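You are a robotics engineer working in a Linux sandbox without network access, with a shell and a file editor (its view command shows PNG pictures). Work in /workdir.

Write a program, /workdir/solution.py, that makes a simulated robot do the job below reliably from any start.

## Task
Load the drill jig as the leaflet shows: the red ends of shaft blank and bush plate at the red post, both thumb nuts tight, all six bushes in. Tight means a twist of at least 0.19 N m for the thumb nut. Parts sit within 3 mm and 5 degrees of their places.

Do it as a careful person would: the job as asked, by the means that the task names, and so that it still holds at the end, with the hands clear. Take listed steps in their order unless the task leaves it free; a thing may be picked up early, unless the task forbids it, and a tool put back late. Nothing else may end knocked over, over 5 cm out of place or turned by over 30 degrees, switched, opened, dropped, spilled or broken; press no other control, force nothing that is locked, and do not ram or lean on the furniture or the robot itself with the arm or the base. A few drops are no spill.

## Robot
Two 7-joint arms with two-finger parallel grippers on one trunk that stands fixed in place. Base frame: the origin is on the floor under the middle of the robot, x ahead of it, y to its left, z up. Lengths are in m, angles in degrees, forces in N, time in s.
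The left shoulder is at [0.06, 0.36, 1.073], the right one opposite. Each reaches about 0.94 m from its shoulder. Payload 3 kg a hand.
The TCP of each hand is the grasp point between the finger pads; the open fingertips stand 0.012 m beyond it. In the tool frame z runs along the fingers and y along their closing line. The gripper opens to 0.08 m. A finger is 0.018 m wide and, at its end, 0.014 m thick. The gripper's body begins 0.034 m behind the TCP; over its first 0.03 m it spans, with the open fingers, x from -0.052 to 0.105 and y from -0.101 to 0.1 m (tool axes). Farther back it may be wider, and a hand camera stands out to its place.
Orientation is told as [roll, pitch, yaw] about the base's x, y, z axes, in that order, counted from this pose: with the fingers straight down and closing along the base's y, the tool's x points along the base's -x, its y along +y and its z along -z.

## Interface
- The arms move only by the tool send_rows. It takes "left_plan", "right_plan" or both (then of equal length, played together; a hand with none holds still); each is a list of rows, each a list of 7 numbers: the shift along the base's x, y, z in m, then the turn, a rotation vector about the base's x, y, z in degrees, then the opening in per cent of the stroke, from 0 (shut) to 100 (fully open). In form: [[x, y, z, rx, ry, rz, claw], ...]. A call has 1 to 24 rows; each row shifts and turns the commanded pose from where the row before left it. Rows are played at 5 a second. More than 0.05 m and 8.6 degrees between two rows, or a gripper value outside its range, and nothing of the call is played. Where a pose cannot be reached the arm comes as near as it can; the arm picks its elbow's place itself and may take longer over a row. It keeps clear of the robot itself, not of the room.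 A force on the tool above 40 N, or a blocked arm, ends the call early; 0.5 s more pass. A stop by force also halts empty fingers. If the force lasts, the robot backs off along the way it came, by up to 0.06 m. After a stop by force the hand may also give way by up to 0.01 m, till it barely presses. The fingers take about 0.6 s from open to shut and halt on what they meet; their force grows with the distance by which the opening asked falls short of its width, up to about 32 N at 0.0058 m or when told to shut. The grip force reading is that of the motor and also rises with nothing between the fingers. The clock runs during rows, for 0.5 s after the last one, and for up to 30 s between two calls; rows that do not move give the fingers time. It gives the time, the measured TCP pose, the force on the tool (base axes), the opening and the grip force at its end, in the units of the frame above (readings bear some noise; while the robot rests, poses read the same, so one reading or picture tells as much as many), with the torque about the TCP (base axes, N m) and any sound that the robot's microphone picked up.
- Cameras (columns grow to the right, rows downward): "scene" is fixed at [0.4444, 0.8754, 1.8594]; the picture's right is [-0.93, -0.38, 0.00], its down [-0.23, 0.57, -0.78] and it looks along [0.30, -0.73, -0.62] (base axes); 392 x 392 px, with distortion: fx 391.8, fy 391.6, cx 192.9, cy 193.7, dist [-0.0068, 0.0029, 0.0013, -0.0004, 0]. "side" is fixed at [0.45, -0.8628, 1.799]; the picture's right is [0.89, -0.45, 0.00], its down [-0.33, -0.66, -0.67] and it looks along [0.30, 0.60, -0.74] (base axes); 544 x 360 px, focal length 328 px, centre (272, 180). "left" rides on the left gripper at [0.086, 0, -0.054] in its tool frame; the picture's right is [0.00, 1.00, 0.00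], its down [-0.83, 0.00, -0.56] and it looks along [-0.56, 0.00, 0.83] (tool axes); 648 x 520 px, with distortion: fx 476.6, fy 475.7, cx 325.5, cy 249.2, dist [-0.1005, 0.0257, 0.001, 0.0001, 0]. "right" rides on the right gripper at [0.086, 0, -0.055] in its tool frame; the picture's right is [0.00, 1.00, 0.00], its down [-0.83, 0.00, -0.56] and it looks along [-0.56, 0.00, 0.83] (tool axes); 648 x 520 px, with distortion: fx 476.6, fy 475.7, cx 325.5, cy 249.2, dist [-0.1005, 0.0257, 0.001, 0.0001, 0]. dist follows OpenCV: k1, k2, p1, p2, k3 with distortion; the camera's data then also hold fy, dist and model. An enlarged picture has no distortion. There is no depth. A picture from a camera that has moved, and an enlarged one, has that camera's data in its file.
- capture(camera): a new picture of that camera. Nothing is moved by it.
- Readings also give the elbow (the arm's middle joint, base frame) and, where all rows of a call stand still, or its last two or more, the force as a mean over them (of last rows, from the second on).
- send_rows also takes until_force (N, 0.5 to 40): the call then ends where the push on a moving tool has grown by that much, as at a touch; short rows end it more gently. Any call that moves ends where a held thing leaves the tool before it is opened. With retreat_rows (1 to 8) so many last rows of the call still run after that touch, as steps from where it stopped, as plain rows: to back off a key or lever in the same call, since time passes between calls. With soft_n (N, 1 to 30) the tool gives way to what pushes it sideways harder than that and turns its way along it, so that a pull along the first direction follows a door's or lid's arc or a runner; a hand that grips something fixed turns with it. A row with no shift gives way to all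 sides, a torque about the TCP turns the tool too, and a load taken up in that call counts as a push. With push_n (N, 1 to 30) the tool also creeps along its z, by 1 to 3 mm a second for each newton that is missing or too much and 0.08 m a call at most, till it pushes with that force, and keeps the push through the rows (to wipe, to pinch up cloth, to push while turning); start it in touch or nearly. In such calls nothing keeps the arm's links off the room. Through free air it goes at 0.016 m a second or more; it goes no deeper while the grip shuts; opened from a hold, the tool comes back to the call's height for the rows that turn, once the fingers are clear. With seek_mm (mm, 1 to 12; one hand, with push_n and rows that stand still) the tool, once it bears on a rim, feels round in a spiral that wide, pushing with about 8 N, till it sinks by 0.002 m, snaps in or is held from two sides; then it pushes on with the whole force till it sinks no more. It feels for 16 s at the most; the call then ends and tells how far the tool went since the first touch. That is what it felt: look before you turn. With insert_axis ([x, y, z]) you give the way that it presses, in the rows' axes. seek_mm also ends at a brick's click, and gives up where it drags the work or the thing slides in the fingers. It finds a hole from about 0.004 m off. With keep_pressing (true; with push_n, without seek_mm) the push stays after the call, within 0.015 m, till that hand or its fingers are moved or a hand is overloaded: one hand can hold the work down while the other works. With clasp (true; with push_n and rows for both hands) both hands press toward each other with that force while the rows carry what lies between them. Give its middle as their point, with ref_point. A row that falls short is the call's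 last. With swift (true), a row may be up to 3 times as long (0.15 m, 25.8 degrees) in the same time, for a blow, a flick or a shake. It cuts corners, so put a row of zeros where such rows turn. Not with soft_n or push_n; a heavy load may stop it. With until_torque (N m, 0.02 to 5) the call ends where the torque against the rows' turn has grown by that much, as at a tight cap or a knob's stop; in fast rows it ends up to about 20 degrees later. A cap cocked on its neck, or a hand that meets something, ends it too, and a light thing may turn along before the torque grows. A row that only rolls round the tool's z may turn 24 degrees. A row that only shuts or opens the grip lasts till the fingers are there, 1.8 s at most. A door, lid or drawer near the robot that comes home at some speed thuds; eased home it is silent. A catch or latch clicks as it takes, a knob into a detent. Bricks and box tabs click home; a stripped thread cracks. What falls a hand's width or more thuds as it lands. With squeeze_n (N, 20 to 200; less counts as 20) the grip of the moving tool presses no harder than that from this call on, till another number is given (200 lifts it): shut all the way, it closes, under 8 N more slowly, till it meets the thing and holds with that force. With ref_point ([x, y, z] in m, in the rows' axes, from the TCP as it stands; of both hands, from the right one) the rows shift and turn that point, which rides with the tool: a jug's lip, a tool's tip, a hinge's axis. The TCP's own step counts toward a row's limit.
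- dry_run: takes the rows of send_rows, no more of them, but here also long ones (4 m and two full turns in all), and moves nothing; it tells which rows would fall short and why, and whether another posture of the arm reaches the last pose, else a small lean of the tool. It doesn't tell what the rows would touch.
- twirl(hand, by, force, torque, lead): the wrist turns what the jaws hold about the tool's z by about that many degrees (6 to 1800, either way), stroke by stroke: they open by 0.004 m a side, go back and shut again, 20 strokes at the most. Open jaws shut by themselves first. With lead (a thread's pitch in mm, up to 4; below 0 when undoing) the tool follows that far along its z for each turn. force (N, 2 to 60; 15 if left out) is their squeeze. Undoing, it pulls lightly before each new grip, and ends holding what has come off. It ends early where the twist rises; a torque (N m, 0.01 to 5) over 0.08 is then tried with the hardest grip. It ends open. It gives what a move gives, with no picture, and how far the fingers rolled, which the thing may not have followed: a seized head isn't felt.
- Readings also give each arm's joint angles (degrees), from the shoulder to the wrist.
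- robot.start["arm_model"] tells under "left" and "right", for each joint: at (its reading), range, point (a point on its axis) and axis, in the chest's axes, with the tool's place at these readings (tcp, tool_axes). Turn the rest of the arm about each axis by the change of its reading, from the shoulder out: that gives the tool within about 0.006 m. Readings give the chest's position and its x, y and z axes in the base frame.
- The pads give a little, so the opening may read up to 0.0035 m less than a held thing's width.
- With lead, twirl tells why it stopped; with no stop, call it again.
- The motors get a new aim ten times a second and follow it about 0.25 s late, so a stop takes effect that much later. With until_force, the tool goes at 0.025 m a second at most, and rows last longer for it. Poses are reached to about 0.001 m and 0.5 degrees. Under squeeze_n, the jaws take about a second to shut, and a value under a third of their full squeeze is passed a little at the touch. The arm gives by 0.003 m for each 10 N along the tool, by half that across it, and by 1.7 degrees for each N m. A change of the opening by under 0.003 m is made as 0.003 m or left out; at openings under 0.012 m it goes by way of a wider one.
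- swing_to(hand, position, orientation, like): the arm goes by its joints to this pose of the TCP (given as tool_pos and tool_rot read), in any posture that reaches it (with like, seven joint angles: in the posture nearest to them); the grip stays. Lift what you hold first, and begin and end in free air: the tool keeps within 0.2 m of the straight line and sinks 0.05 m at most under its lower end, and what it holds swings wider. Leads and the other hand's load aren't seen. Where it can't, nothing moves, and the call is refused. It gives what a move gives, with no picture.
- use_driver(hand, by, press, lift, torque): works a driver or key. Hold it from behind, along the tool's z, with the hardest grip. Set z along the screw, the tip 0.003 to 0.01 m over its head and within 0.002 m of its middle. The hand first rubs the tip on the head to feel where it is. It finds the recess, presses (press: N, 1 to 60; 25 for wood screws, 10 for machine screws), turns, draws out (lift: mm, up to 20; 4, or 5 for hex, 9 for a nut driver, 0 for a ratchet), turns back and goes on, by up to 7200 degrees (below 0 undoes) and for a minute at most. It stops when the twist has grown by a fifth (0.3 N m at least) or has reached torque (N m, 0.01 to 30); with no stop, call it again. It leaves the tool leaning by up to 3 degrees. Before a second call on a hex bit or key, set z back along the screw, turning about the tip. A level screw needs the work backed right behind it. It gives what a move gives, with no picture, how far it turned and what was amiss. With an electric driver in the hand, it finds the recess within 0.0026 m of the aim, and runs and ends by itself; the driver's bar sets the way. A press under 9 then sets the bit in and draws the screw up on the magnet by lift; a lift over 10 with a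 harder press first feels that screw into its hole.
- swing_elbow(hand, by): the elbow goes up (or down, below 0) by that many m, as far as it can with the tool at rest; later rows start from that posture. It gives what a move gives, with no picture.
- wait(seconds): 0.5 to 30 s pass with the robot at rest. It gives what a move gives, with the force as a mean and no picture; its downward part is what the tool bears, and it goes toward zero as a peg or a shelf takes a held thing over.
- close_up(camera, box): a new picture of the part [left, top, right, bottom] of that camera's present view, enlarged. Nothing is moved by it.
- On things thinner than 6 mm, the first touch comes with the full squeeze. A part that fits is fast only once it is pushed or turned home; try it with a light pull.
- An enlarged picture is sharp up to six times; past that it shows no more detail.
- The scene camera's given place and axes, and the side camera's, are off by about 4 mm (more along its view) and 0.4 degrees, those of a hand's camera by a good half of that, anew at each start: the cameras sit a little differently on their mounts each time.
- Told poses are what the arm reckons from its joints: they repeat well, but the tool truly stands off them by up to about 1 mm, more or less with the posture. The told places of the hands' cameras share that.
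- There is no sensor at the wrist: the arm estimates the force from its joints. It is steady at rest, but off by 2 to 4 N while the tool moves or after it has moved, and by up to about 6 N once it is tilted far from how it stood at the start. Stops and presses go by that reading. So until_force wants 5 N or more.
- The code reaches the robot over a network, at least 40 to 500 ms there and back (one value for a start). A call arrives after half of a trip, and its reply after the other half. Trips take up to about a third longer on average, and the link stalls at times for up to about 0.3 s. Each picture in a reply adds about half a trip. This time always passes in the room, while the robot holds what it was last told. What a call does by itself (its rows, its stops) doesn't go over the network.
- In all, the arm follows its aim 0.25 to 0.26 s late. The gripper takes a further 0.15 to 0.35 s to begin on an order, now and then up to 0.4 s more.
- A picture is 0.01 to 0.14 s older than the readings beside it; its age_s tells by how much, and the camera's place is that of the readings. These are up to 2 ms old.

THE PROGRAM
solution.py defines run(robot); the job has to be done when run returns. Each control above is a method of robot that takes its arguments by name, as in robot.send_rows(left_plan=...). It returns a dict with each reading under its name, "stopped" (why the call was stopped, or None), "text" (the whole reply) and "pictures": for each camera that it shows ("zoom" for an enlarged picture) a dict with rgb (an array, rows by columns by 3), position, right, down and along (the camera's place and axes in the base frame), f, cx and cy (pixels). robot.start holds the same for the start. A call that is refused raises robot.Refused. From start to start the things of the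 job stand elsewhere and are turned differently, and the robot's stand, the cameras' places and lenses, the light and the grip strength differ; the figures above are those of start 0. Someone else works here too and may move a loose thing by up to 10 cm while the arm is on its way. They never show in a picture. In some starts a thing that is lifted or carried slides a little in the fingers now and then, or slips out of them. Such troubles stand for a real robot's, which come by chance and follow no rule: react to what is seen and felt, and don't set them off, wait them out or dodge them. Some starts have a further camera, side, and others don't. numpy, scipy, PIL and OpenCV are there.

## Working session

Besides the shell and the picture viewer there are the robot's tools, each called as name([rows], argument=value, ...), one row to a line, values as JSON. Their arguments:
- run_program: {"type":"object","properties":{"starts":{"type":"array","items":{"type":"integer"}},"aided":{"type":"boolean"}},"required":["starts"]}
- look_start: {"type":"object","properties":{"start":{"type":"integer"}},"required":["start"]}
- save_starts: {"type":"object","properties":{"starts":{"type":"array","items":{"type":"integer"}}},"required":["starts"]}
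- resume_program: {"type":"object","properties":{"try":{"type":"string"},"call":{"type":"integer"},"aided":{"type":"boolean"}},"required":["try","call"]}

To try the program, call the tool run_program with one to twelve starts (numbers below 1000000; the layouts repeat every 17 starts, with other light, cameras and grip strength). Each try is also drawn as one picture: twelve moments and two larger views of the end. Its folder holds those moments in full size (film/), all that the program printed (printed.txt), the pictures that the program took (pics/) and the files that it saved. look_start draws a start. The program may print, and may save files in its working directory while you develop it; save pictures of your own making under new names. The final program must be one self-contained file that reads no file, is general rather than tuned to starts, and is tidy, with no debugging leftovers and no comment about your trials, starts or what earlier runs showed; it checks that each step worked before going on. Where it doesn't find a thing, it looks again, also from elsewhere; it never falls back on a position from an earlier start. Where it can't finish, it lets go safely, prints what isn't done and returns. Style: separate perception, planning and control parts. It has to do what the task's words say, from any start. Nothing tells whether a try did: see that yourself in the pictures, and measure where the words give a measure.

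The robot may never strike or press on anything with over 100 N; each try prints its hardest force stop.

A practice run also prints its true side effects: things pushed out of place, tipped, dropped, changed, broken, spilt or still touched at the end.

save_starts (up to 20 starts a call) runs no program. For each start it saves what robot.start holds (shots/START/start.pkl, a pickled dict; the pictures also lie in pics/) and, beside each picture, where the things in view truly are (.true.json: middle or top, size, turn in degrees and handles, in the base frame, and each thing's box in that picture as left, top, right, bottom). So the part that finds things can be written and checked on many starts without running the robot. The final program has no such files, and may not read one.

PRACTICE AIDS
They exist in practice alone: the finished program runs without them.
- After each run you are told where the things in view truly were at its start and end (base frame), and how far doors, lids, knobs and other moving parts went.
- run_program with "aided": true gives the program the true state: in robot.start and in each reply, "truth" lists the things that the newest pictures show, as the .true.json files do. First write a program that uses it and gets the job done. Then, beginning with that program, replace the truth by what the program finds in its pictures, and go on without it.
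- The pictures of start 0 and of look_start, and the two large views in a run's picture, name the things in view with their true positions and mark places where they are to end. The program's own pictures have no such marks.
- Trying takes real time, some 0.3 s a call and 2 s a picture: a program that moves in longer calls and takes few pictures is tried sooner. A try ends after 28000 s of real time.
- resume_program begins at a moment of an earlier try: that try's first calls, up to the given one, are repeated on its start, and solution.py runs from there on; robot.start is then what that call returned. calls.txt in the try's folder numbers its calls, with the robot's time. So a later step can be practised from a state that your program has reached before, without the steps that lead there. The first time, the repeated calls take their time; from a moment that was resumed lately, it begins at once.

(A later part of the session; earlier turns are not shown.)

```bash
cd /workdir && cat src/60_arm.py src/70_hand.py
```

```text
# ======================================================================================
# Control: the arm
# ======================================================================================

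ROW_TIME, MOST_ROWS = 0.2, 24
STILL = [0.0] * 6


class Arm:
    """One arm: its last readings, the pose it was last told, and straight moves from there."""

    def __init__(self, robot, side):
        self.robot, self.side = robot, side
        self.take_over(robot.start)
        self.opening = min(self.gap, STROKE)
        shoulder = np.array(robot.start["chest position"]) + robot.start["arm_model"][side]["point"][0]
        self.reach = Reach(shoulder)

    def read(self, reply):
        rot = Rotation.from_euler("xyz", reply[self.side + "_tool_rot"], degrees=True).as_matrix()
        self.pose = Pose(reply[self.side + "_tool_pos"], rot @ FINGERS_DOWN)
        self.gap = reply[self.side + "_finger_gap"]
        self.joints = np.array(reply[self.side + "_joint angles"])
        self.stopped, self.text = reply["stopped"], reply["text"]

    def take_over(self, reply):
        """After a call that moved the arm by itself, go on from where it now stands."""
        self.read(reply)
        self.aim = self.pose

    def is_at(self, goal, within=1.5 * MM, degrees=0.8):
        return norm(self.pose.pos - goal.pos) < within and angle_apart(self.pose, goal) < degrees

    def rows_to(self, goals, speed, turn_speed):
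        """Rows through the goal poses, easing in and out of each leg."""
        rows, at = [], self.aim
        for goal in goals:
            start, swing = at, norm(self.reach.angles(goal) - self.reach.angles(at))
            places = [pose.pos for pose in self.reach.between(start, goal, np.linspace(0, 1, 21))]
            length = 20 * np.linalg.norm(np.diff(places, axis=0), axis=1).max()
            count = max(1, math.ceil(max(length / speed, swing / turn_speed) / ROW_TIME))
            pace = np.ones(count) if count < 2 else np.array([0.3, 0.7] + [1] * (count - 2) + [0.7, 0.3])
            for to in self.reach.between(start, goal, np.cumsum(pace) / pace.sum()):
                rows.append([*(to.pos - at.pos), *turn_vector(to.rot @ at.rot.T)])
                at = to
        return rows

    def play(self, rows, **options):
        """Play rows; False if the robot ended them early."""
        claw = float(np.clip(100 * self.opening / STROKE, 0, 100))
        for part in np.array_split(np.array(rows, float), math.ceil(len(rows) / MOST_ROWS)):
            options[self.side + "_plan"] = [[*row, claw] for row in part.tolist()]
            self.read(self.robot.send_rows(**options))
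            if self.stopped:
                self.aim = self.pose
                return False
        return True

    def move(self, *goals, speed=0.2, turn_speed=38.0, **options):
        """Go through the goal poses; False if stopped on the way."""
        done = self.play(self.rows_to(goals, speed, turn_speed) + [STILL], **options)
        self.aim = goals[-1] if done and self.is_at(goals[-1]) else self.pose
        return done

    def settle_at(self, goal, within=0.4 * MM, degrees=0.25, tries=4):
        """Go to a goal close by, and work off what the joints' friction leaves."""
        if not self.is_at(goal) and not self.move(goal, speed=0.05):
            return False
        for _ in range(tries):
            if self.is_at(goal, within, degrees):
                break
            shift, spin = goal.pos - self.pose.pos, turn_vector(goal.rot @ self.pose.rot.T)
            gain = 1.0 if norm(shift) > 1.5 * MM else 0.7
            if not self.play([[*(gain * shift), *(gain * spin)], STILL]):
                return False
        self.aim = goal
        return True

    def set_gap(self, gap):
        self.opening = gap
        self.play([STILL] * 3)

    def feel_down(self, goal, force, speed=0.02):
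        """Go to a goal below; False if something was met before."""
        return self.move(goal, speed=speed, until_force=force)

    def seek_hole(self, push):
        self.play([STILL] * 3, push_n=push, seek_mm=4, insert_axis=[0, 0, -1])
        self.aim = self.pose

    def twist(self, degrees):
        """Turn slowly about the vertical, with the hardest grip."""
        self.opening = 0.0
        self.play([STILL] * 3, squeeze_n=200)
        self.play([[0, 0, 0, 0, 0, degrees / MOST_ROWS]] * MOST_ROWS)
        self.aim = self.pose

    def twirl(self, degrees, torque, lead):
        """Screw on what the fingers stand round. Gives how far they rolled till it took that torque, or None."""
        reply = self.robot.twirl(hand=self.side, by=degrees, force=40, torque=torque, lead=lead / MM)
        self.take_over(reply)
        self.opening = self.gap
        return abs(reply["fingers rolled"]) if "torque asked" in self.text else None

    def raise_elbow(self):
        """Bring the elbow back over the wrist if it has drifted aside."""
        if abs(self.joints[2]) > 30:
            self.read(self.robot.swing_elbow(hand=self.side, by=0.2))


# ======================================================================================
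# Control: the working hand
# ======================================================================================

HOVER = 45 * MM
TOUCH_FORCE = 8.0
NUT_TORQUE = 0.3


class Setback(Exception):
    """An attempt has failed; the job may try again."""


@dataclass(eq=False)
class Load:
    """What the hand holds: the thing, its pose in the tool's axes, and the opening that it gave."""
    thing: Thing
    transfer: Transfer
    hold: Pose
    gap: float


class Hand:
    """The right hand: it goes about among the things on the bench, looks at them, takes and sets them."""

    def __init__(self, robot):
        self.robot, self.arm = robot, Arm(robot, "right")
        self.camera = Camera(robot.capture(camera="right")["pictures"]["right"], self.arm.pose)
        self.bench, self.load = None, None

    def planner(self, thing=None):
        return Planner(self.bench, self.arm.reach, thing)

    # ---- going about and looking

    def look(self, points=None):
        """A view from where the hand stands, enlarged round the points if there are any."""
        if points is None:
            picture = self.robot.capture(camera="right")["pictures"]["right"]
        else:
            box = self.camera.box_round(self.arm.pose, points)
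            picture = self.robot.close_up(camera="right", box=box)["pictures"]["zoom"]
        return View(picture, self.camera, self.arm.pose.pos, self.arm.gap)

    def look_round(self, kind, pose, room=12 * MM):
        """A view of a thing that should be about here."""
        size = np.abs(kind.skin - kind.middle).max() + room
        return self.look(pose(kind.middle) + size * np.vstack([np.eye(3), -np.eye(3)]) if size < 0.1 else None)

    def height_to_travel(self, goal):
        if self.bench is None:
            return 0.0
        skins = [HAND_BODY, finger_skin(self.arm.gap), finger_skin(self.arm.opening)]
        if self.load:
            skins.append(self.load.hold(self.load.thing.kind.skin[::5]))
        path = self.arm.reach.between(self.arm.aim, goal, np.linspace(0, 1, 50))
        return self.planner(self.load and self.load.thing).safe_height(path, np.vstack(skins))

    def travel(self, goal):
        """Go to a pose in free air, up and over whatever stands between."""
        arm = self.arm
        for _ in range(3):
            height = self.height_to_travel(goal)
            legs = [pose.shifted((height - pose.pos[2]) * Z) for pose in (arm.aim, goal) if pose.pos[2] < height]
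            if arm.aim.pos[2] < height <= goal.pos[2] or goal.pos[2] >= height:
                legs = legs[:1]
            arrived = arm.move(*legs, goal, speed=0.12 if self.load else 0.2)
            self.check_load()
            if not arrived:
                raise Setback("the hand met something on its way")
            if arm.is_at(goal):
                return
        raise Setback("the arm can't reach there")

    def go_to_see(self, point, yaw, tilt, distance):
        """Bring the camera to bear on a point; False if that can't be done."""
        pose = self.arm.reach.view_of(self.camera, point, yaw, tilt, distance)
        try:
            if pose:
                self.travel(pose)
        except Setback:
            return False
        return bool(pose)

    def rise(self, height=HOVER):
        self.arm.move(self.arm.aim.shifted(height * Z), speed=0.06)
        self.check_load()

    def views_of(self, kind, pose, yaw=0.0):
        """Close views of a thing, from above and aslant."""
        if kind in SMALL_KINDS:
            spots = [(kind.middle, 34), (kind.middle, 0)]
        else:
            spots = [(kind.middle + 0.08 * X, 25), (kind.middle - 0.08 * X, 5)]
        return [self.look_round(kind, pose, 16 * MM) for point, tilt in spots if self.go_to_see(pose(point), yaw, tilt, 0.2)]

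    # ---- taking

    def find_again(self, thing, transfer):
        """Hover over a thing and measure it from there. Gives its pose and the views of it."""
        kind, hover, hidden = thing.kind, transfer.pick.shifted(HOVER * Z), self.bench.hidden_by_others(thing)
        self.travel(hover)
        for look in (lambda: [self.look_round(kind, transfer.source)], lambda: self.views_of(kind, transfer.source)):
            views = look()
            seen = fit_thing(kind, views, transfer.source, slack=(3, 3, 0.4, 0, 0, 4), hidden=hidden)
            if seen.support > LEAST_SUPPORT:
                break
        else:
            raise Setback(f"the {kind.name} is no longer there")
        thing.pose = seen.pose
        if norm((seen.middle - transfer.source(kind.middle))[:2]) > 3 * MM or angle_apart(seen.pose, transfer.source) > 6:
            raise Setback(f"the {kind.name} has shifted")
        if not self.arm.is_at(hover):
            self.travel(hover)
        return views

    def take(self, thing, transfer):
        """Grip a thing as planned, and lift it."""
        arm, kind, grip = self.arm, thing.kind, transfer.grip
        arm.opening = grip.gap(transfer.room)
        views = self.find_again(thing, transfer)
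        pick = thing.pose @ grip.tool
        near = pick.shifted(20 * MM * Z)
        if arm.feel_down(near, TOUCH_FORCE) and arm.settle_at(near):
            arm.feel_down(pick, TOUCH_FORCE)
        if arm.pose.pos[2] > pick.pos[2] + 1.5 * MM:
            raise Setback(f"the hand met something over the {kind.name}")
        views.append(self.look_round(kind, thing.pose))
        seen = fit_thing(kind, views, thing.pose, (2, 1.2, 0.8, 0.5), (1.5, 1.5, 1, 0, 0, 2), self.bench.hidden_by_others(thing))
        arm.set_gap(0.0)
        if not grip.width - (3 if grip.firm else 12) * MM < arm.gap < grip.width + 2.5 * MM:
            arm.set_gap(grip.gap(transfer.room))
            raise Setback(f"the fingers didn't close on the {kind.name}")
        self.load = Load(thing, transfer, between_pads(arm.pose.inverse() @ seen.pose, grip, kind), arm.gap)
        self.rise(30 * MM)

    def check_load(self):
        load = self.load
        if load and self.arm.gap < load.gap - (2.5 if load.transfer.grip.firm else 9) * MM:
            load.thing.pose, self.load = self.arm.pose @ load.hold, None
            raise Setback(f"the {load.thing.kind.name} slipped out of the fingers")

    def check_hold(self, view):
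        """Correct the load's pose in the hand by what the view shows."""
        load = self.load
        hold = fit_held(load.thing.kind, view, load.hold)
        if hold is None:
            raise Setback(f"the {load.thing.kind.name} has slid too far in the fingers")
        load.hold = hold

    # ---- setting down

    def let_go(self):
        load, self.load = self.load, None
        load.thing.pose = self.arm.pose @ load.hold
        self.arm.set_gap(load.transfer.grip.gap(ROOM_TO_LET_GO))

    def set_down(self, target):
        """Stand the load on the bench and leave it."""
        thing, goal = self.load.thing, target @ self.load.hold.inverse()
        self.travel(goal.shifted(20 * MM * Z))
        self.arm.feel_down(goal.shifted(-0.5 * MM * Z), 6.0, 0.012)
        self.let_go()
        thing.pose = target
        self.rise()

    def insert(self, step):
        """Bring the load into its seat, and keep hold of it. Gives the seat's pose as seen from there."""
        arm, load = self.arm, self.load
        target, short = load.transfer.target, load.transfer.short
        near_enough = min(3 * MM, (step.entry - short) / 2)
        for _ in range(3):
            over = (target @ load.hold.inverse()).shifted((step.entry + 15 * MM) * Z)
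            if arm.is_at(over, 20 * MM, 10):
                arm.move(over, speed=0.05)
            else:
                self.travel(over)
            self.check_load()
            view = self.look()
            self.check_hold(view)
            seen_target = self.bench.correction(view) @ target
            goal = (seen_target @ load.hold.inverse()).shifted(short * Z)
            if self.planner(load.thing).touches(goal, load.gap):
                raise Setback(f"the {step.kind.name} can't go in as it is held")
            arm.settle_at(goal.shifted((step.entry - short + 3 * MM) * Z))
            arm.feel_down(goal.shifted(-1.5 * MM * Z), min(step.push, 12), 0.01)
            if arm.pose.pos[2] > goal.pos[2] + 1.5 * MM:
                self.check_load()
                arm.seek_hole(step.push)
            self.check_load()
            if arm.pose.pos[2] < goal.pos[2] + near_enough:
                return seen_target
            self.rise(max(over.pos[2] - arm.pose.pos[2], 0))
        raise Setback(f"the {step.kind.name} doesn't go in")

    def screw_down(self, seat):
        """Run the held nut down its stud and tighten it; leaves the fingers open round it.

        Where the wrist feels the nut stop, the hardest grip twists on till the fingers slip.
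        The nut counts as tight once it then takes the full torque without turning.
        """
        arm, load, self.load = self.arm, self.load, None
        load.thing.pose, open_gap, twisted = seat, load.transfer.grip.gap(5 * MM), False
        for _ in range(8):
            rolled = arm.twirl(1500, NUT_TORQUE, THREAD_PITCH)
            tight = twisted and rolled is not None and rolled < 45
            if tight or arm.gap < NUT_RADIUS * 2:
                break
            twisted = rolled is not None
            if twisted:
                self.stand_round(seat, arm.reach.middle_yaw(arm.pose), 3.5 * MM)
                arm.twist(-100)
                arm.set_gap(open_gap)
            self.stand_round(seat, arm.reach.angles(arm.pose)[0], 6 * MM)
        arm.set_gap(open_gap)
        return tight

    def stand_round(self, seat, yaw, clearance):
        """Centre the open fingers on a stud, with their tips that far over the nut's seat."""
        self.arm.settle_at(Pose(seat.pos + (clearance + FINGER_REACH) * Z, hand_rot(yaw)), 0.5 * MM, 0.4)
```

```bash
cd /workdir && cat src/80_job.py && cat dev/dbg.py dev/st.py dev/state.py dev/util.py dev/ed.py dev/pp.py && cat build.py
```

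```text
# ======================================================================================
# The job
# ======================================================================================

BENCH_HEIGHT = 0.8
PARKED_LEFT = Pose([0.38, 0.45, 1.2], hand_rot(0))
OVERVIEWS = ((0.58, -0.27), (0.62, -0.08), (0.62, -0.46), (0.74, -0.27), (0.46, -0.2))
# Views of the bench round the jig: the place looked at, from the jig's middle; yaw, tilt and distance.
SURVEY = ((-0.04, -0.22, 0, 22, 0.32), (-0.04, -0.10, 90, 5, 0.26), (-0.02, -0.20, 180, 10, 0.30),
          (-0.05, 0.0, 180, 34, 0.30), (0.0, 0.10, 180, 10, 0.28), (0.0, 0.24, 180, 12, 0.28),
          (-0.04, 0.07, 90, 10, 0.24), (-0.04, 0.06, 0, 0, 0.26), (-0.03, 0.26, 0, 0, 0.30),
          (-0.04, 0.31, -65, 20, 0.30), (0.0, 0.30, -90, 12, 0.26), (-0.04, 0.20, -65, 34, 0.30),
          (-0.04, -0.08, -85, 5, 0.24))
SPARE_ATTEMPTS = 7


class Job:
    def __init__(self, robot):
        self.robot, self.hand = robot, Hand(robot)
        self.open_seats = {step.kind: list(step.seats) for step in STEPS}
        self.looks_round, self.faults = 0, []

    @property
    def bench(self):
        return self.hand.bench

    # ---- finding the things

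    def find_jig(self):
        grid = Grid((0.3, -0.7), (1.0, 0.2), 3 * MM)
        for x, y in OVERVIEWS:
            self.hand.go_to_see(np.array([x, y, BENCH_HEIGHT]), 0, 22, 0.52)
            found = match_pattern(JIG, [self.hand.look()], grid, BENCH_HEIGHT, 1)
            if found and found[0][1] > 0.82:
                return found[0][0]
        raise Setback("the jig is not to be seen")

    def survey_views(self, jig_place):
        """Views all round the jig; each further survey looks from somewhere else."""
        *shift, more_yaw = np.sin(np.array([2.4, 1.3, 4.0]) * self.looks_round) * [0.025, 0.025, 20]
        self.looks_round += 1
        self.hand.arm.opening, views = STROKE, []
        for dx, dy, yaw, tilt, distance in SURVEY:
            if self.hand.go_to_see(jig_place + [*np.add(shift, (dx, dy)), 10 * MM], yaw + more_yaw, tilt, distance):
                views.append(self.hand.look())
        return views

    def survey(self):
        """Map the bench, and find each part that isn't known yet."""
        if self.bench is None:
            rough = self.find_jig()
            views = self.survey_views(rough.pos)
            self.hand.bench = locate_jig(views, rough)
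            if self.bench is None:
                raise Setback("the jig can't be measured")
        else:
            views = self.survey_views(self.bench.jig.pose.pos)
        self.bench.remap(views)
        for kind, seats in self.open_seats.items():
            for candidate in self.bench.candidates(kind, views):
                if len(self.bench.loose(kind)) >= len(seats):
                    break
                self.examine(candidate, views)
        self.bench.surveys += 1

    def examine(self, candidate, wide_views=()):
        """Note the thing, if it lies about there. A small one needs close views, a long one those of a survey."""
        kind, bench = candidate.kind, self.bench
        if all(norm((thing.middle - candidate.middle)[:2]) > 10 * MM for thing in bench.loose(kind)):
            views = self.hand.views_of(kind, candidate.pose) if kind in SMALL_KINDS else wide_views
            thing = views and bench.recognise(candidate, views)
            if thing:
                bench.add(thing)

    def all_loose(self, kind):
        """The loose things of a kind, after looking again if some are missing."""
        for _ in range(2):
            if len(self.bench.loose(kind)) < len(self.open_seats[kind]):
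                self.survey()
        return self.bench.loose(kind)

    def next_thing(self, kind, failures):
        """The loose thing of this kind to go on with: one that lies on its side first, a troublesome one last."""
        def rank(thing):
            troubles = sum(norm(thing.middle - pose.pos) < 25 * MM for pose in failures)
            return troubles, thing.upright, -thing.middle[2] if kind is BUSH else self.bench.distance_to_jig(thing)

        loose = self.all_loose(kind)
        if not loose:
            raise Setback(f"no {kind.name} is to be seen")
        return min(loose, key=rank)

    # ---- the steps

    def sits_in(self, thing, seat):
        """Whether the thing is seen in its seat, from where the hand stands or else from nearby."""
        hand = self.hand
        return (is_seated(thing, [hand.look_round(thing.kind, seat)], seat, self.bench)
                or is_seated(thing, hand.views_of(thing.kind, seat), seat, self.bench))

    def seat_one(self, step, thing, transfer):
        hand = self.hand
        seat = hand.insert(step)
        tight = step.kind is NUT and hand.screw_down(seat)
        if hand.load:
            hand.let_go()
        hand.rise()
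        if not self.sits_in(thing, seat):
            if not tight:
                raise Setback(f"the {step.kind.name} doesn't sit in its place")
            self.faults.append("a thumb nut is tight but doesn't seem to be down")
        elif step.kind is NUT and not tight:
            self.faults.append("a thumb nut is not tight")
        thing.pose, thing.seated = transfer.target, True
        self.open_seats[step.kind].remove(transfer.seat)

    def carry_out(self, step, thing, transfer):
        self.hand.take(thing, transfer)
        if transfer.seat is None:
            self.hand.set_down(transfer.target)
            self.look_again(thing)
        else:
            self.seat_one(step, thing, transfer)
        self.hand.arm.raise_elbow()

    def attempt(self, step, thing, transfer):
        """Carry out a transfer. After a setback, get the hand free and empty, look again, and give False."""
        hand = self.hand
        try:
            self.carry_out(step, thing, transfer)
            return True
        except Setback as setback:
            print(f"Setback: {setback}.")
        try:
            hand.rise(25 * MM)
            if hand.load:
                hand.set_down(hand.planner(thing).place_for(hand.load))
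        except Setback as setback:
            print(f"Setback: {setback}.")
        if hand.load:
            raise Setback(f"the {step.kind.name} can't be put down")
        self.look_again(thing)
        return False

    def look_again(self, thing):
        """Forget where a thing is, and look for it where it was last."""
        self.bench.things = [other for other in self.bench.things if other is not thing]
        self.examine(thing)

    def clear_tight_places(self, step):
        """Move aside, while the jig is still low, those of a later step's things that it would hem in."""
        for _ in range(3):
            moves = ((thing, self.hand.planner(thing).early_move(step)) for thing in self.all_loose(step.kind))
            if all(self.attempt(step, thing, move) for thing, move in moves if move):
                return

    def do_step(self, step):
        """Fill the step's seats."""
        seats, failures = self.open_seats[step.kind], []
        for _ in range(2 * len(seats) + SPARE_ATTEMPTS):
            thing = self.next_thing(step.kind, failures)
            transfer = self.hand.planner(thing).next_move(step, seats, failures)
            if transfer is None:
                print(f"Setback: the hand has no room at the {step.kind.name}.")
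                failures.append(Pose(thing.middle))
                self.bench.things.remove(thing)
                self.survey()
            elif not self.attempt(step, thing, transfer):
                failures.append(transfer.pick)
            if not seats:
                return
        raise Setback(f"too many attempts at the {step.kind.name} have failed")

    def clear_off(self):
        hand = self.hand
        if hand.load:
            hand.arm.feel_down(hand.arm.pose.shifted(-0.2 * Z), 6.0)
            hand.let_go()
        hand.arm.move(hand.arm.aim.shifted(max(BENCH_HEIGHT + 0.28 - hand.arm.aim.pos[2], 0) * Z))

    def run(self):
        try:
            Arm(self.robot, "left").move(PARKED_LEFT)
            self.survey()
            for step in STEPS:
                if step.kind in (NUT, BUSH):
                    self.clear_tight_places(step)
            for step in STEPS:
                self.do_step(step)
        except (Setback, self.robot.Refused) as trouble:
            print(f"Stopped: {trouble}.")
        self.clear_off()
        self.faults += [f"{len(seats)} x {kind.name} not in place" for kind, seats in self.open_seats.items() if seats]
        print("Not done: " + "; ".join(self.faults) + "." if self.faults else "The jig is loaded.")


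def run(robot):
    Job(robot).run()
import pickle, time, traceback, functools
np.set_printoptions(precision=1, suppress=True, linewidth=170)
class Rec:
    def __init__(s, robot, save=True):
        s._r = robot; s.Refused = robot.Refused; s.start = robot.start; s.n = 0; s.npic = 0; s.t = 0; s.truth = {}; s.last = robot.start
        s._f = open('rec.pkl', 'wb') if save else None
        s.out = open('trace.txt', 'w') if save else None
        s._dump('start', {}, robot.start)
    def _dump(s, name, kw, d):
        e = dict(d)
        if e.get('pictures'): e['pictures'] = {k: {a: b for a, b in p.items() if a != 'rgb'} for k, p in e['pictures'].items()}
        if s._f: pickle.dump((name, kw, e), s._f); s._f.flush()
        if d.get('truth'): s.now = d['truth']
        if 't' in d: s.t = d['t']; s.last = d
    def __getattr__(s, name):
        f = getattr(s._r, name)
        def g(**kw):
            s.n += 1
            d = f(**kw); s._dump(name, kw, d)
            if d.get('pictures'): s.npic += 1
            if name in ('twirl',) or d.get('stopped') or kw.get('seek_mm') or 'sound' in d.get('text', '').lower() or 'heard' in d.get('text', '').lower():
                lines = [l for l in d['text'].split('\n') if l and not l.startswith(('left_', 'right_', 't:', 'chest', 'right joints', 'truth'))]
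                say(name, {k: v for k, v in kw.items() if 'plan' not in k}, ' | '.join(lines).replace('the commanded pose now lies on the row\'s line, as far along as the tool got','').replace('the commanded pose is now the measured one','').replace('the force on the tool changed by as much as was asked','FORCE').replace('(right hand)','')[:200], 'z %.1f' % (d['right_tool_pos'][2] * 1000) if 'right_tool_pos' in d else '')
            return d
        return g
R = None
import builtins
def say(*a): builtins.print(f'[{R.n} p{R.npic} {R.t:.0f}s]', *a, flush=True, file=R.out)
def print(*a): say('##', *a); builtins.print(f'[{R.n}]', *a)
def ps(p): return f'{p.pos*1000} {Rotation.from_matrix(p.rot).as_euler("ZYX", degrees=True)}'
import warnings; warnings.filterwarnings('ignore', message='Gimbal')
def ts(p): return f'{p.pos*1000} {hand_angles(p.rot)}'
def vs_truth(th):
    c = [t for t in getattr(R, 'now', []) if t['name'] == th.kind.name and 'centre' in t]
    if not c: return ''
    t = min(c, key=lambda t: norm(t['centre'] - th.middle))
    return f'err {(th.middle - t["centre"])*1000} tilt {t["tilt"]} yaw {t["yaw"]}'
def th_s(th): return 'None' if th is None else f'{th.kind.name} {th.middle*1000} up {th.pose.rot[2,2]:.2f} s{th.support:.2f} {vs_truth(th)}'
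def tr_s(t):
    if t is None: return 'NONE'
    return 'c%.1f g%.1f sw%.0f firm %d seat %s room%.0f sh%.0f pick %s place %s tool %s' % (t.cost, t.grip.cost,t.grip.sweep*1000,  t.grip.firm, t.seat and round(t.seat.pos[0]*1000), t.room*1000, t.short*1000, np.round(hand_angles(t.pick.rot)), np.round(hand_angles((t.target@t.grip.tool).rot)), np.round(t.grip.tool.pos*1000, 1)[::2])
def trace(owner, name, after):
    f = owner[name] if isinstance(owner, dict) else getattr(owner, name)
    def g(*a, **k):
        t0 = time.process_time(); r = f(*a, **k); dt = time.process_time() - t0
        try:
            m = after(r, *a, **k)
            if m: say(name, m, f'({dt:.0f}s)' if dt > 3 else '')
        except Exception: traceback.print_exc()
        return r
    if isinstance(owner, dict): owner[name] = g
    else: setattr(owner, name, g)
G = globals()
trace(G, 'locate_jig', lambda r, views, rough: r and ps(r.jig.pose) + f' mount {(views[0].camera.mount.pos-views[0].camera.told.pos)*1000}')
trace(Bench, 'recognise', lambda r, s, th, views: f'{th.kind.name} guess {th.middle*1000} -> {th_s(r)}')
trace(Bench, 'correction', lambda r, s, *a: f'{(r(s.jig.pose.pos)-s.jig.pose.pos)*1000} yaw {heading(r.axis(0)):.2f}')
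_ft = fit_thing
def fit_thing(kind, views, pose, *a, **k):
    r = _ft(kind, views, pose, *a, **k)
    if k.get('slack') == (3, 3, 0.4, 0, 0, 4): say('again', len(views), th_s(r))
    return r
_co = Job.carry_out
def co(s, step, thing, t): say('PLAN', th_s(thing) + ' :: ' + tr_s(t)); return _co(s, step, thing, t)
Job.carry_out = co
trace(Hand, 'take', lambda r, s, *a: f'gap {s.load.gap*1000:.1f} hold {ps(s.load.hold)} joints {s.arm.joints}')
trace(G, 'fit_held', lambda r, kind, view, hold: r and f'{kind.name} moved {(r(kind.middle)-hold(kind.middle))*1000} {turn_vector(r.rot@hold.rot.T)} {vs_truth(Thing(kind, view.tool@r))}' or 'none')
trace(Hand, 'insert', lambda r, s, *a: f'off goal {((s.arm.pose@s.load.hold).pos-r.pos)*1000} F {np.array(R.last["right_contact_force"])}')
trace(Hand, 'set_down', lambda r, s, target: ps(target))
trace(Hand, 'screw_down', lambda r, *a: str(r))
trace(Arm, 'twist', lambda r, s, *a, **k: f'{a} z {s.pose.pos[2]*1000:.1f} gap {s.gap*1000:.1f}')
trace(G, 'is_seated', lambda r, th, views, seat, *a: f'{r} {vs_truth(Thing(th.kind, seat))}')
def run(robot, save=True):
    global R, JOB
    R = Rec(robot, save)
    try:
        JOB = Job(R); JOB.run()
    except Exception:
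        if not save: raise
        print(traceback.format_exc())
    say('end, cpu %.0f' % time.process_time())
from hm import *
def state(run,start,call):
    d=pickle.load(open(f'/workdir/dev/st_{run}_{start}_{call}.pkl','rb'))
    b=Bench(Thing(JIG,Pose(*d['jig']),1,seated=True),d['z']); b.clutter=d['clutter']; b.area=d['area']
    b.things+=[Thing(KINDS[n],Pose(p,r),1,s) for n,p,r,s in d['things']]
    return b
from replay import *
def pictures(run,start):
    d=rundir(run,start); rec=records(d); n=sum(bool(r[2].get('pictures')) for r in rec[1:]); fs=picfiles(d)[-n:]
    out=[]; last=rec[0][2]
    for i,(name,kw,r) in enumerate(rec):
        if 'right_tool_pos' in r: last=r
        if i and r.get('pictures'): out.append((i,fs[len(out)],list(r['pictures'].values())[0],last,r.get('truth')))
    return out
class Case:
    def __init__(s,run,start,call):
        s.b=state(run,start,call); s.b.surveys=1; s.pics=pictures(run,start)
        d=pickle.load(open(f'/workdir/dev/st_{run}_{start}_{call}.pkl','rb'))
        _,f,p,last,_=s.pics[0]
        s.cam=Camera(dict(p,rgb=cv2.imread(f)),tool_of(last['right_tool_pos'],last['right_tool_rot'])); s.cam.mount=Pose(*d['mount'])
    def view(s,k):
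        _,f,p,last,tr=s.pics[k-1]
        v=View(dict(p,rgb=cv2.imread(f)[:,:,::-1].copy()),s.cam,np.array(last['right_tool_pos']),last['right_finger_gap']); v.truth=tr
        return v
    def views(s,a,b): return [s.view(k) for k in range(a,b+1)]
"""state.py RUN START CALL [CALL...]: replay a run with its own code; save bench + camera at those calls"""
import sys,pickle,types,numpy as np
from replay import *
def dump(M,path):
    j=M.JOB; b=j.bench; c=j.hand.camera
    pickle.dump(dict(jig=(b.jig.pose.pos,b.jig.pose.rot),z=b.z,clutter=b.clutter.copy(),area=b.area,
        things=[(t.kind.name,t.pose.pos,t.pose.rot,t.seated) for t in b.things if t is not b.jig],mount=(c.mount.pos,c.mount.rot)),open(path,'wb'))
if __name__=='__main__':
    run,start=sys.argv[1:3]; calls=list(map(int,sys.argv[3:])); d=rundir(run,start)
    M=types.ModuleType('sol'); sys.modules['sol']=M; exec(open(d+'/solution.py').read(),M.__dict__)
    M.say=lambda *a: None
    class Rp(Replay):
        def __getattr__(s,name):
            g=Replay.__getattr__(s,name)
            def h(**kw):
                if s.i in calls: dump(M,f'/workdir/dev/st_{run}_{start}_{s.i}.pkl')
                return g(**kw)
            return h
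    try: M.run(Rp(d,max(calls)),save=False)
    except End as e: print(e)
import pickle,glob,json,sys
import numpy as np, cv2
from lib import *
import geo
np.set_printoptions(precision=2,suppress=True,linewidth=160)
def tool_of(p,r): return Pose(p,Rotation.from_euler('xyz',r,degrees=True).as_matrix()@FINGERS_DOWN)
def start_camera(s,side='right'):
    d=pickle.load(open(f'/workdir/shots/{s}/start.pkl','rb'))
    return Camera(d['pictures'][side],tool_of(d[side+'_tool_pos'],d[side+'_tool_rot']))
def draw(view,bodies,scale=1,colors=((255,255,0),(0,255,255),(255,0,255))):
    im=cv2.resize(view.lens['rgb'],None,fx=scale,fy=scale,interpolation=cv2.INTER_CUBIC)
    for k,b in enumerate(bodies):
        P,T=b.edges_in(view)
        for u in (view.project(P)+0.5)*scale-0.5: cv2.circle(im,(int(round(u[0]*16)),int(round(u[1]*16))),14,colors[k%len(colors)],-1,cv2.LINE_AA,4)
    return im
def sheet(ims,cols,out='/workdir/dev/t.png',size=None):
    ims=[cv2.resize(i,size,interpolation=cv2.INTER_AREA) if size else i for i in ims]
    while len(ims)%cols: ims.append(ims[0]*0)
    cv2.imwrite(out,np.vstack([np.hstack(ims[i:i+cols]) for i in range(0,len(ims),cols)])[:,:,::-1])
def show(b): return f'{b.pose.pos*1000} ang {Rotation.from_matrix(b.pose.rot).as_euler("ZYX",degrees=True)} sup {b.support:.2f}/{b.seen}'
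def run_views(run,mount=None):
    d=geo.rundir(run); log=pickle.load(open(d+'/log.pkl','rb'))
    fs=sorted(f for f in glob.glob(d+'/pics/*.png') if not f.split('/')[-1].startswith('000_'))
    fs.sort(key=lambda f:int(f.split('/')[-1].split('_')[0]))
    fs=fs[-len(log):]
    cam=start_camera(int(d.split('start')[-1])%17); cam.told=Pose(*log[0]['told']); cam.mount=Pose(*log[-1]['mount'])
    for f in glob.glob(d+'/pics/000_right.png'): cam.lens=geo.loadf(f)
    V=[View(geo.loadf(f),cam,l['pos'],l['gap']) for f,l in zip(fs,log)]
    for v,l in zip(V,log): v.tag=l['tag']; v.log=l
    return cam,V
def rectify(view,pose,z,x0,x1,y0,y1,res,grid=None):
    xs=np.arange(x0,x1,res); ys=np.arange(y0,y1,res); A,B=np.meshgrid(xs,ys)
    im=sample(view.lens['rgb'],view.project(pose(np.stack([A,B,A*0+z],-1))))
    if grid:
        for u in np.arange(np.ceil(x0/grid)*grid,x1,grid):
            x=int(round((u-x0)/res)); im[::6,x:x+1]=(255,255,0); cv2.putText(im,str(int(round(u*1000))),(x-10,10),0,0.35,(255,255,0),1)
        for v in np.arange(np.ceil(y0/grid)*grid,y1,grid):
            y=int(round((v-y0)/res)); im[y:y+1,::6]=(255,255,0); cv2.putText(im,str(int(round(v*1000))),(0,y+4),0,0.35,(255,255,0),1)
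    return im
def sub(f,a,b):
    f='/workdir/src/'+f; s=open(f).read(); assert s.count(a)==1,(f,s.count(a),a); open(f,'w').write(s.replace(a,b))
def between(f,a,b,new):
    f='/workdir/src/'+f; s=open(f).read(); assert s.count(a)==1,(f,s.count(a),a); i=s.index(a); j=s.index(b,i+1) if b else len(s); open(f,'w').write(s[:i]+new+s[j:])
import sys,cv2,numpy as np
from replay import *
from util import sheet
d=rundir(sys.argv[1],sys.argv[2]); fs=picfiles(d)
n=sum(bool(r[2].get('pictures')) for r in records(d)[1:]); fs=fs[-n:]
ims=[]
for k in sys.argv[3:]:
    im=cv2.imread(fs[int(k)-1])[:,:,::-1].copy(); im=cv2.resize(im,(648,520)); cv2.putText(im,k,(5,25),0,0.8,(255,255,0),2); ims.append(im)
c=2 if len(ims)<=4 else 3 if len(ims)<=9 else 4
sheet(ims,c,size={2:(648,520),3:(486,390),4:(388,312)}[c])
import glob,sys
parts=[open(f).read() for f in sorted(glob.glob('/workdir/src/[0-9]*.py'))]
s=''.join(parts).rstrip()+'\n'
open('/workdir/dev/lib.py','w').write(s)
for f in sys.argv[1:]: s+='\n\n'+open(f).read()
open('/workdir/solution.py','w').write(s)
compile(s,'solution.py','exec')
```

```bash
cd /workdir/dev && cat replay.py hm.py geo.py | head -120 && ls /workdir /workdir/runs* | head -80
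```

```text
import pickle,glob,sys,cv2,numpy as np
def rundir(run,start=None): return glob.glob(f'/workdir/runs/{int(run):03d}_start{start if start is not None else "*"}')[0]
def records(d):
    out=[]
    with open(d+'/rec.pkl','rb') as f:
        while True:
            try: out.append(pickle.load(f))
            except EOFError: return out
def picfiles(d):
    fs=[f for f in glob.glob(d+'/pics/*.png') if not f.split('/')[-1].startswith('000_')]
    return sorted(fs,key=lambda f:int(f.split('/')[-1].split('_')[0]))
class End(BaseException): pass
class Replay:
    class Refused(Exception): pass
    def __init__(s,d,until=10**9):
        s.rec=records(d); s.start=s.rec[0][2]; s.i=0; s.until=until
        n=sum(bool(r[2].get('pictures')) for r in s.rec[1:]); s.files=picfiles(d)[-n:]; s.k=0
    def __getattr__(s,name):
        def g(**kw):
            s.i+=1
            if s.i>=len(s.rec) or s.i>s.until: raise End('end of record')
            n,k,d=s.rec[s.i]
            if n!=name: raise End(f'diverged at {s.i}: {name} vs {n}')
            d=dict(d)
            if d.get('pictures'):
                d['pictures']={c:dict(p,rgb=cv2.imread(s.files[s.k])[:,:,::-1].copy()) for c,p in d['pictures'].items()}; s.k+=1
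            return d
        return g
from p2 import *
def hmap(b,c,half=0.13,sc=5):
    H=b.heights(); lo=b.grid.cells_of(np.array(c)-half); hi=b.grid.cells_of(np.array(c)+half)
    h=H[lo[0]:hi[0],lo[1]:hi[1]][::-1,::-1]
    im=cv2.applyColorMap(np.clip(h/0.08*255,0,255).astype(np.uint8),cv2.COLORMAP_TURBO)[:,:,::-1]
    im=cv2.resize(im,(int(half*1000*sc),)*2,interpolation=cv2.INTER_NEAREST).copy()
    for k in range(0,im.shape[0],int(10*sc)): im[k,::4]=255; im[::4,k]=255
    return im
if __name__=='__main__':
    ims=[]
    for a in sys.argv[1:]:
        s,x,y=map(int,a.split(',')); b=bench(s+17); ims.append(hmap(b,b.jig.pose.pos[:2]+[x*MM,y*MM],0.12))
    sheet(ims,2)
import json,glob,cv2,numpy as np
def loadf(f):
    p=json.load(open(f[:-4]+'.json'))
    for k in ('position','right','down','along','dist'):
        if k in p: p[k]=np.array(p[k],float)
    p['rgb']=cv2.imread(f)[:,:,::-1].copy(); p['file']=f
    return p
def rundir(run): return glob.glob(f'/workdir/runs/{int(run):03d}_*')[0]
def load(run,i,cam='*'):
    return loadf(glob.glob(f'{rundir(run)}/pics/{i:03d}_{cam}.png')[0])
def project(pic,P):
    P=np.atleast_2d(P)-pic['position']
    x=P@pic['right'];y=P@pic['down'];z=P@pic['along']
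    x=x/z;y=y/z
    if 'dist' in pic:
        k1,k2,p1,p2,k3=pic['dist']; r2=x*x+y*y; f=1+k1*r2+k2*r2*r2+k3*r2**3
        x,y=x*f+2*p1*x*y+p2*(r2+2*x*x), y*f+p1*(r2+2*y*y)+2*p2*x*y
    return np.stack([pic['f']*x+pic['cx'],pic.get('fy',pic['f'])*y+pic['cy']],-1)
def ray(pic,uv):
    uv=np.array(uv,float).reshape(-1,1,2)
    K=np.array([[pic['f'],0,pic['cx']],[0,pic.get('fy',pic['f']),pic['cy']],[0,0,1]])
    n=cv2.undistortPoints(uv,K,pic.get('dist',np.zeros(5))).reshape(-1,2)
    d=n[:,:1]*pic['right']+n[:,1:]*pic['down']+pic['along']
    return d/np.linalg.norm(d,axis=1,keepdims=True)
def onz(pic,uv,z):
    d=ray(pic,uv); return pic['position']+d*((z-pic['position'][2])/d[:,2:])
def tri(obs):
    A=np.zeros((3,3));b=np.zeros(3)
    for pic,uv in obs:
        d=ray(pic,uv)[0]; M=np.eye(3)-np.outer(d,d); A+=M; b+=M@pic['position']
    P=np.linalg.solve(A,b)
    return P,[np.round(project(p,P)[0]-uv,1) for p,uv in obs]
def rect(pic,z,x0,x1,y0,y1,res):
    xs=np.arange(x0,x1,res); ys=np.arange(y0,y1,res)
    X,Y=np.meshgrid(xs,ys,indexing='ij')
    uv=project(pic,np.stack([X.ravel(),Y.ravel(),np.full(X.size,z)],1)).astype(np.float32).reshape(*X.shape,2)
    return cv2.remap(pic['rgb'],uv[...,0],uv[...,1],cv2.INTER_LINEAR)
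/workdir:
build.py
dev
pics
runs
shots
solution.py
src
src_v19
start0

/workdir/runs:
002_start3
003_start0
004_start0
005_start0
006_start0
007_start0
008_start0
009_start18
009_start20
009_start21
009_start31
010_start17
010_start19
010_start22
010_start23
010_start24
010_start25
010_start26
011_start27
011_start28
011_start29
011_start30
011_start32
011_start33
012_start0
013_start0
014_start0
015_start0
016_start0
017_start0
017_start2
017_start6
017_start7
018_start1
018_start3
018_start4
018_start5
018_start6
018_start7
018_start8
019_start1
019_start13
019_start14
019_start15
019_start3
019_start4
019_start7
019_start8
020_start1
020_start10
020_start11
020_start12
020_start13
020_start14
020_start15
020_start16
020_start3
020_start4
020_start5
020_start9
```

```bash
cd /workdir/dev && python3 pp.py 20 4 61 62 50 52 && cp t.png t1.png && python3 pp.py 20 11 42 43 45 47 && cp t.png t2.png
```

```text
(no output)
```

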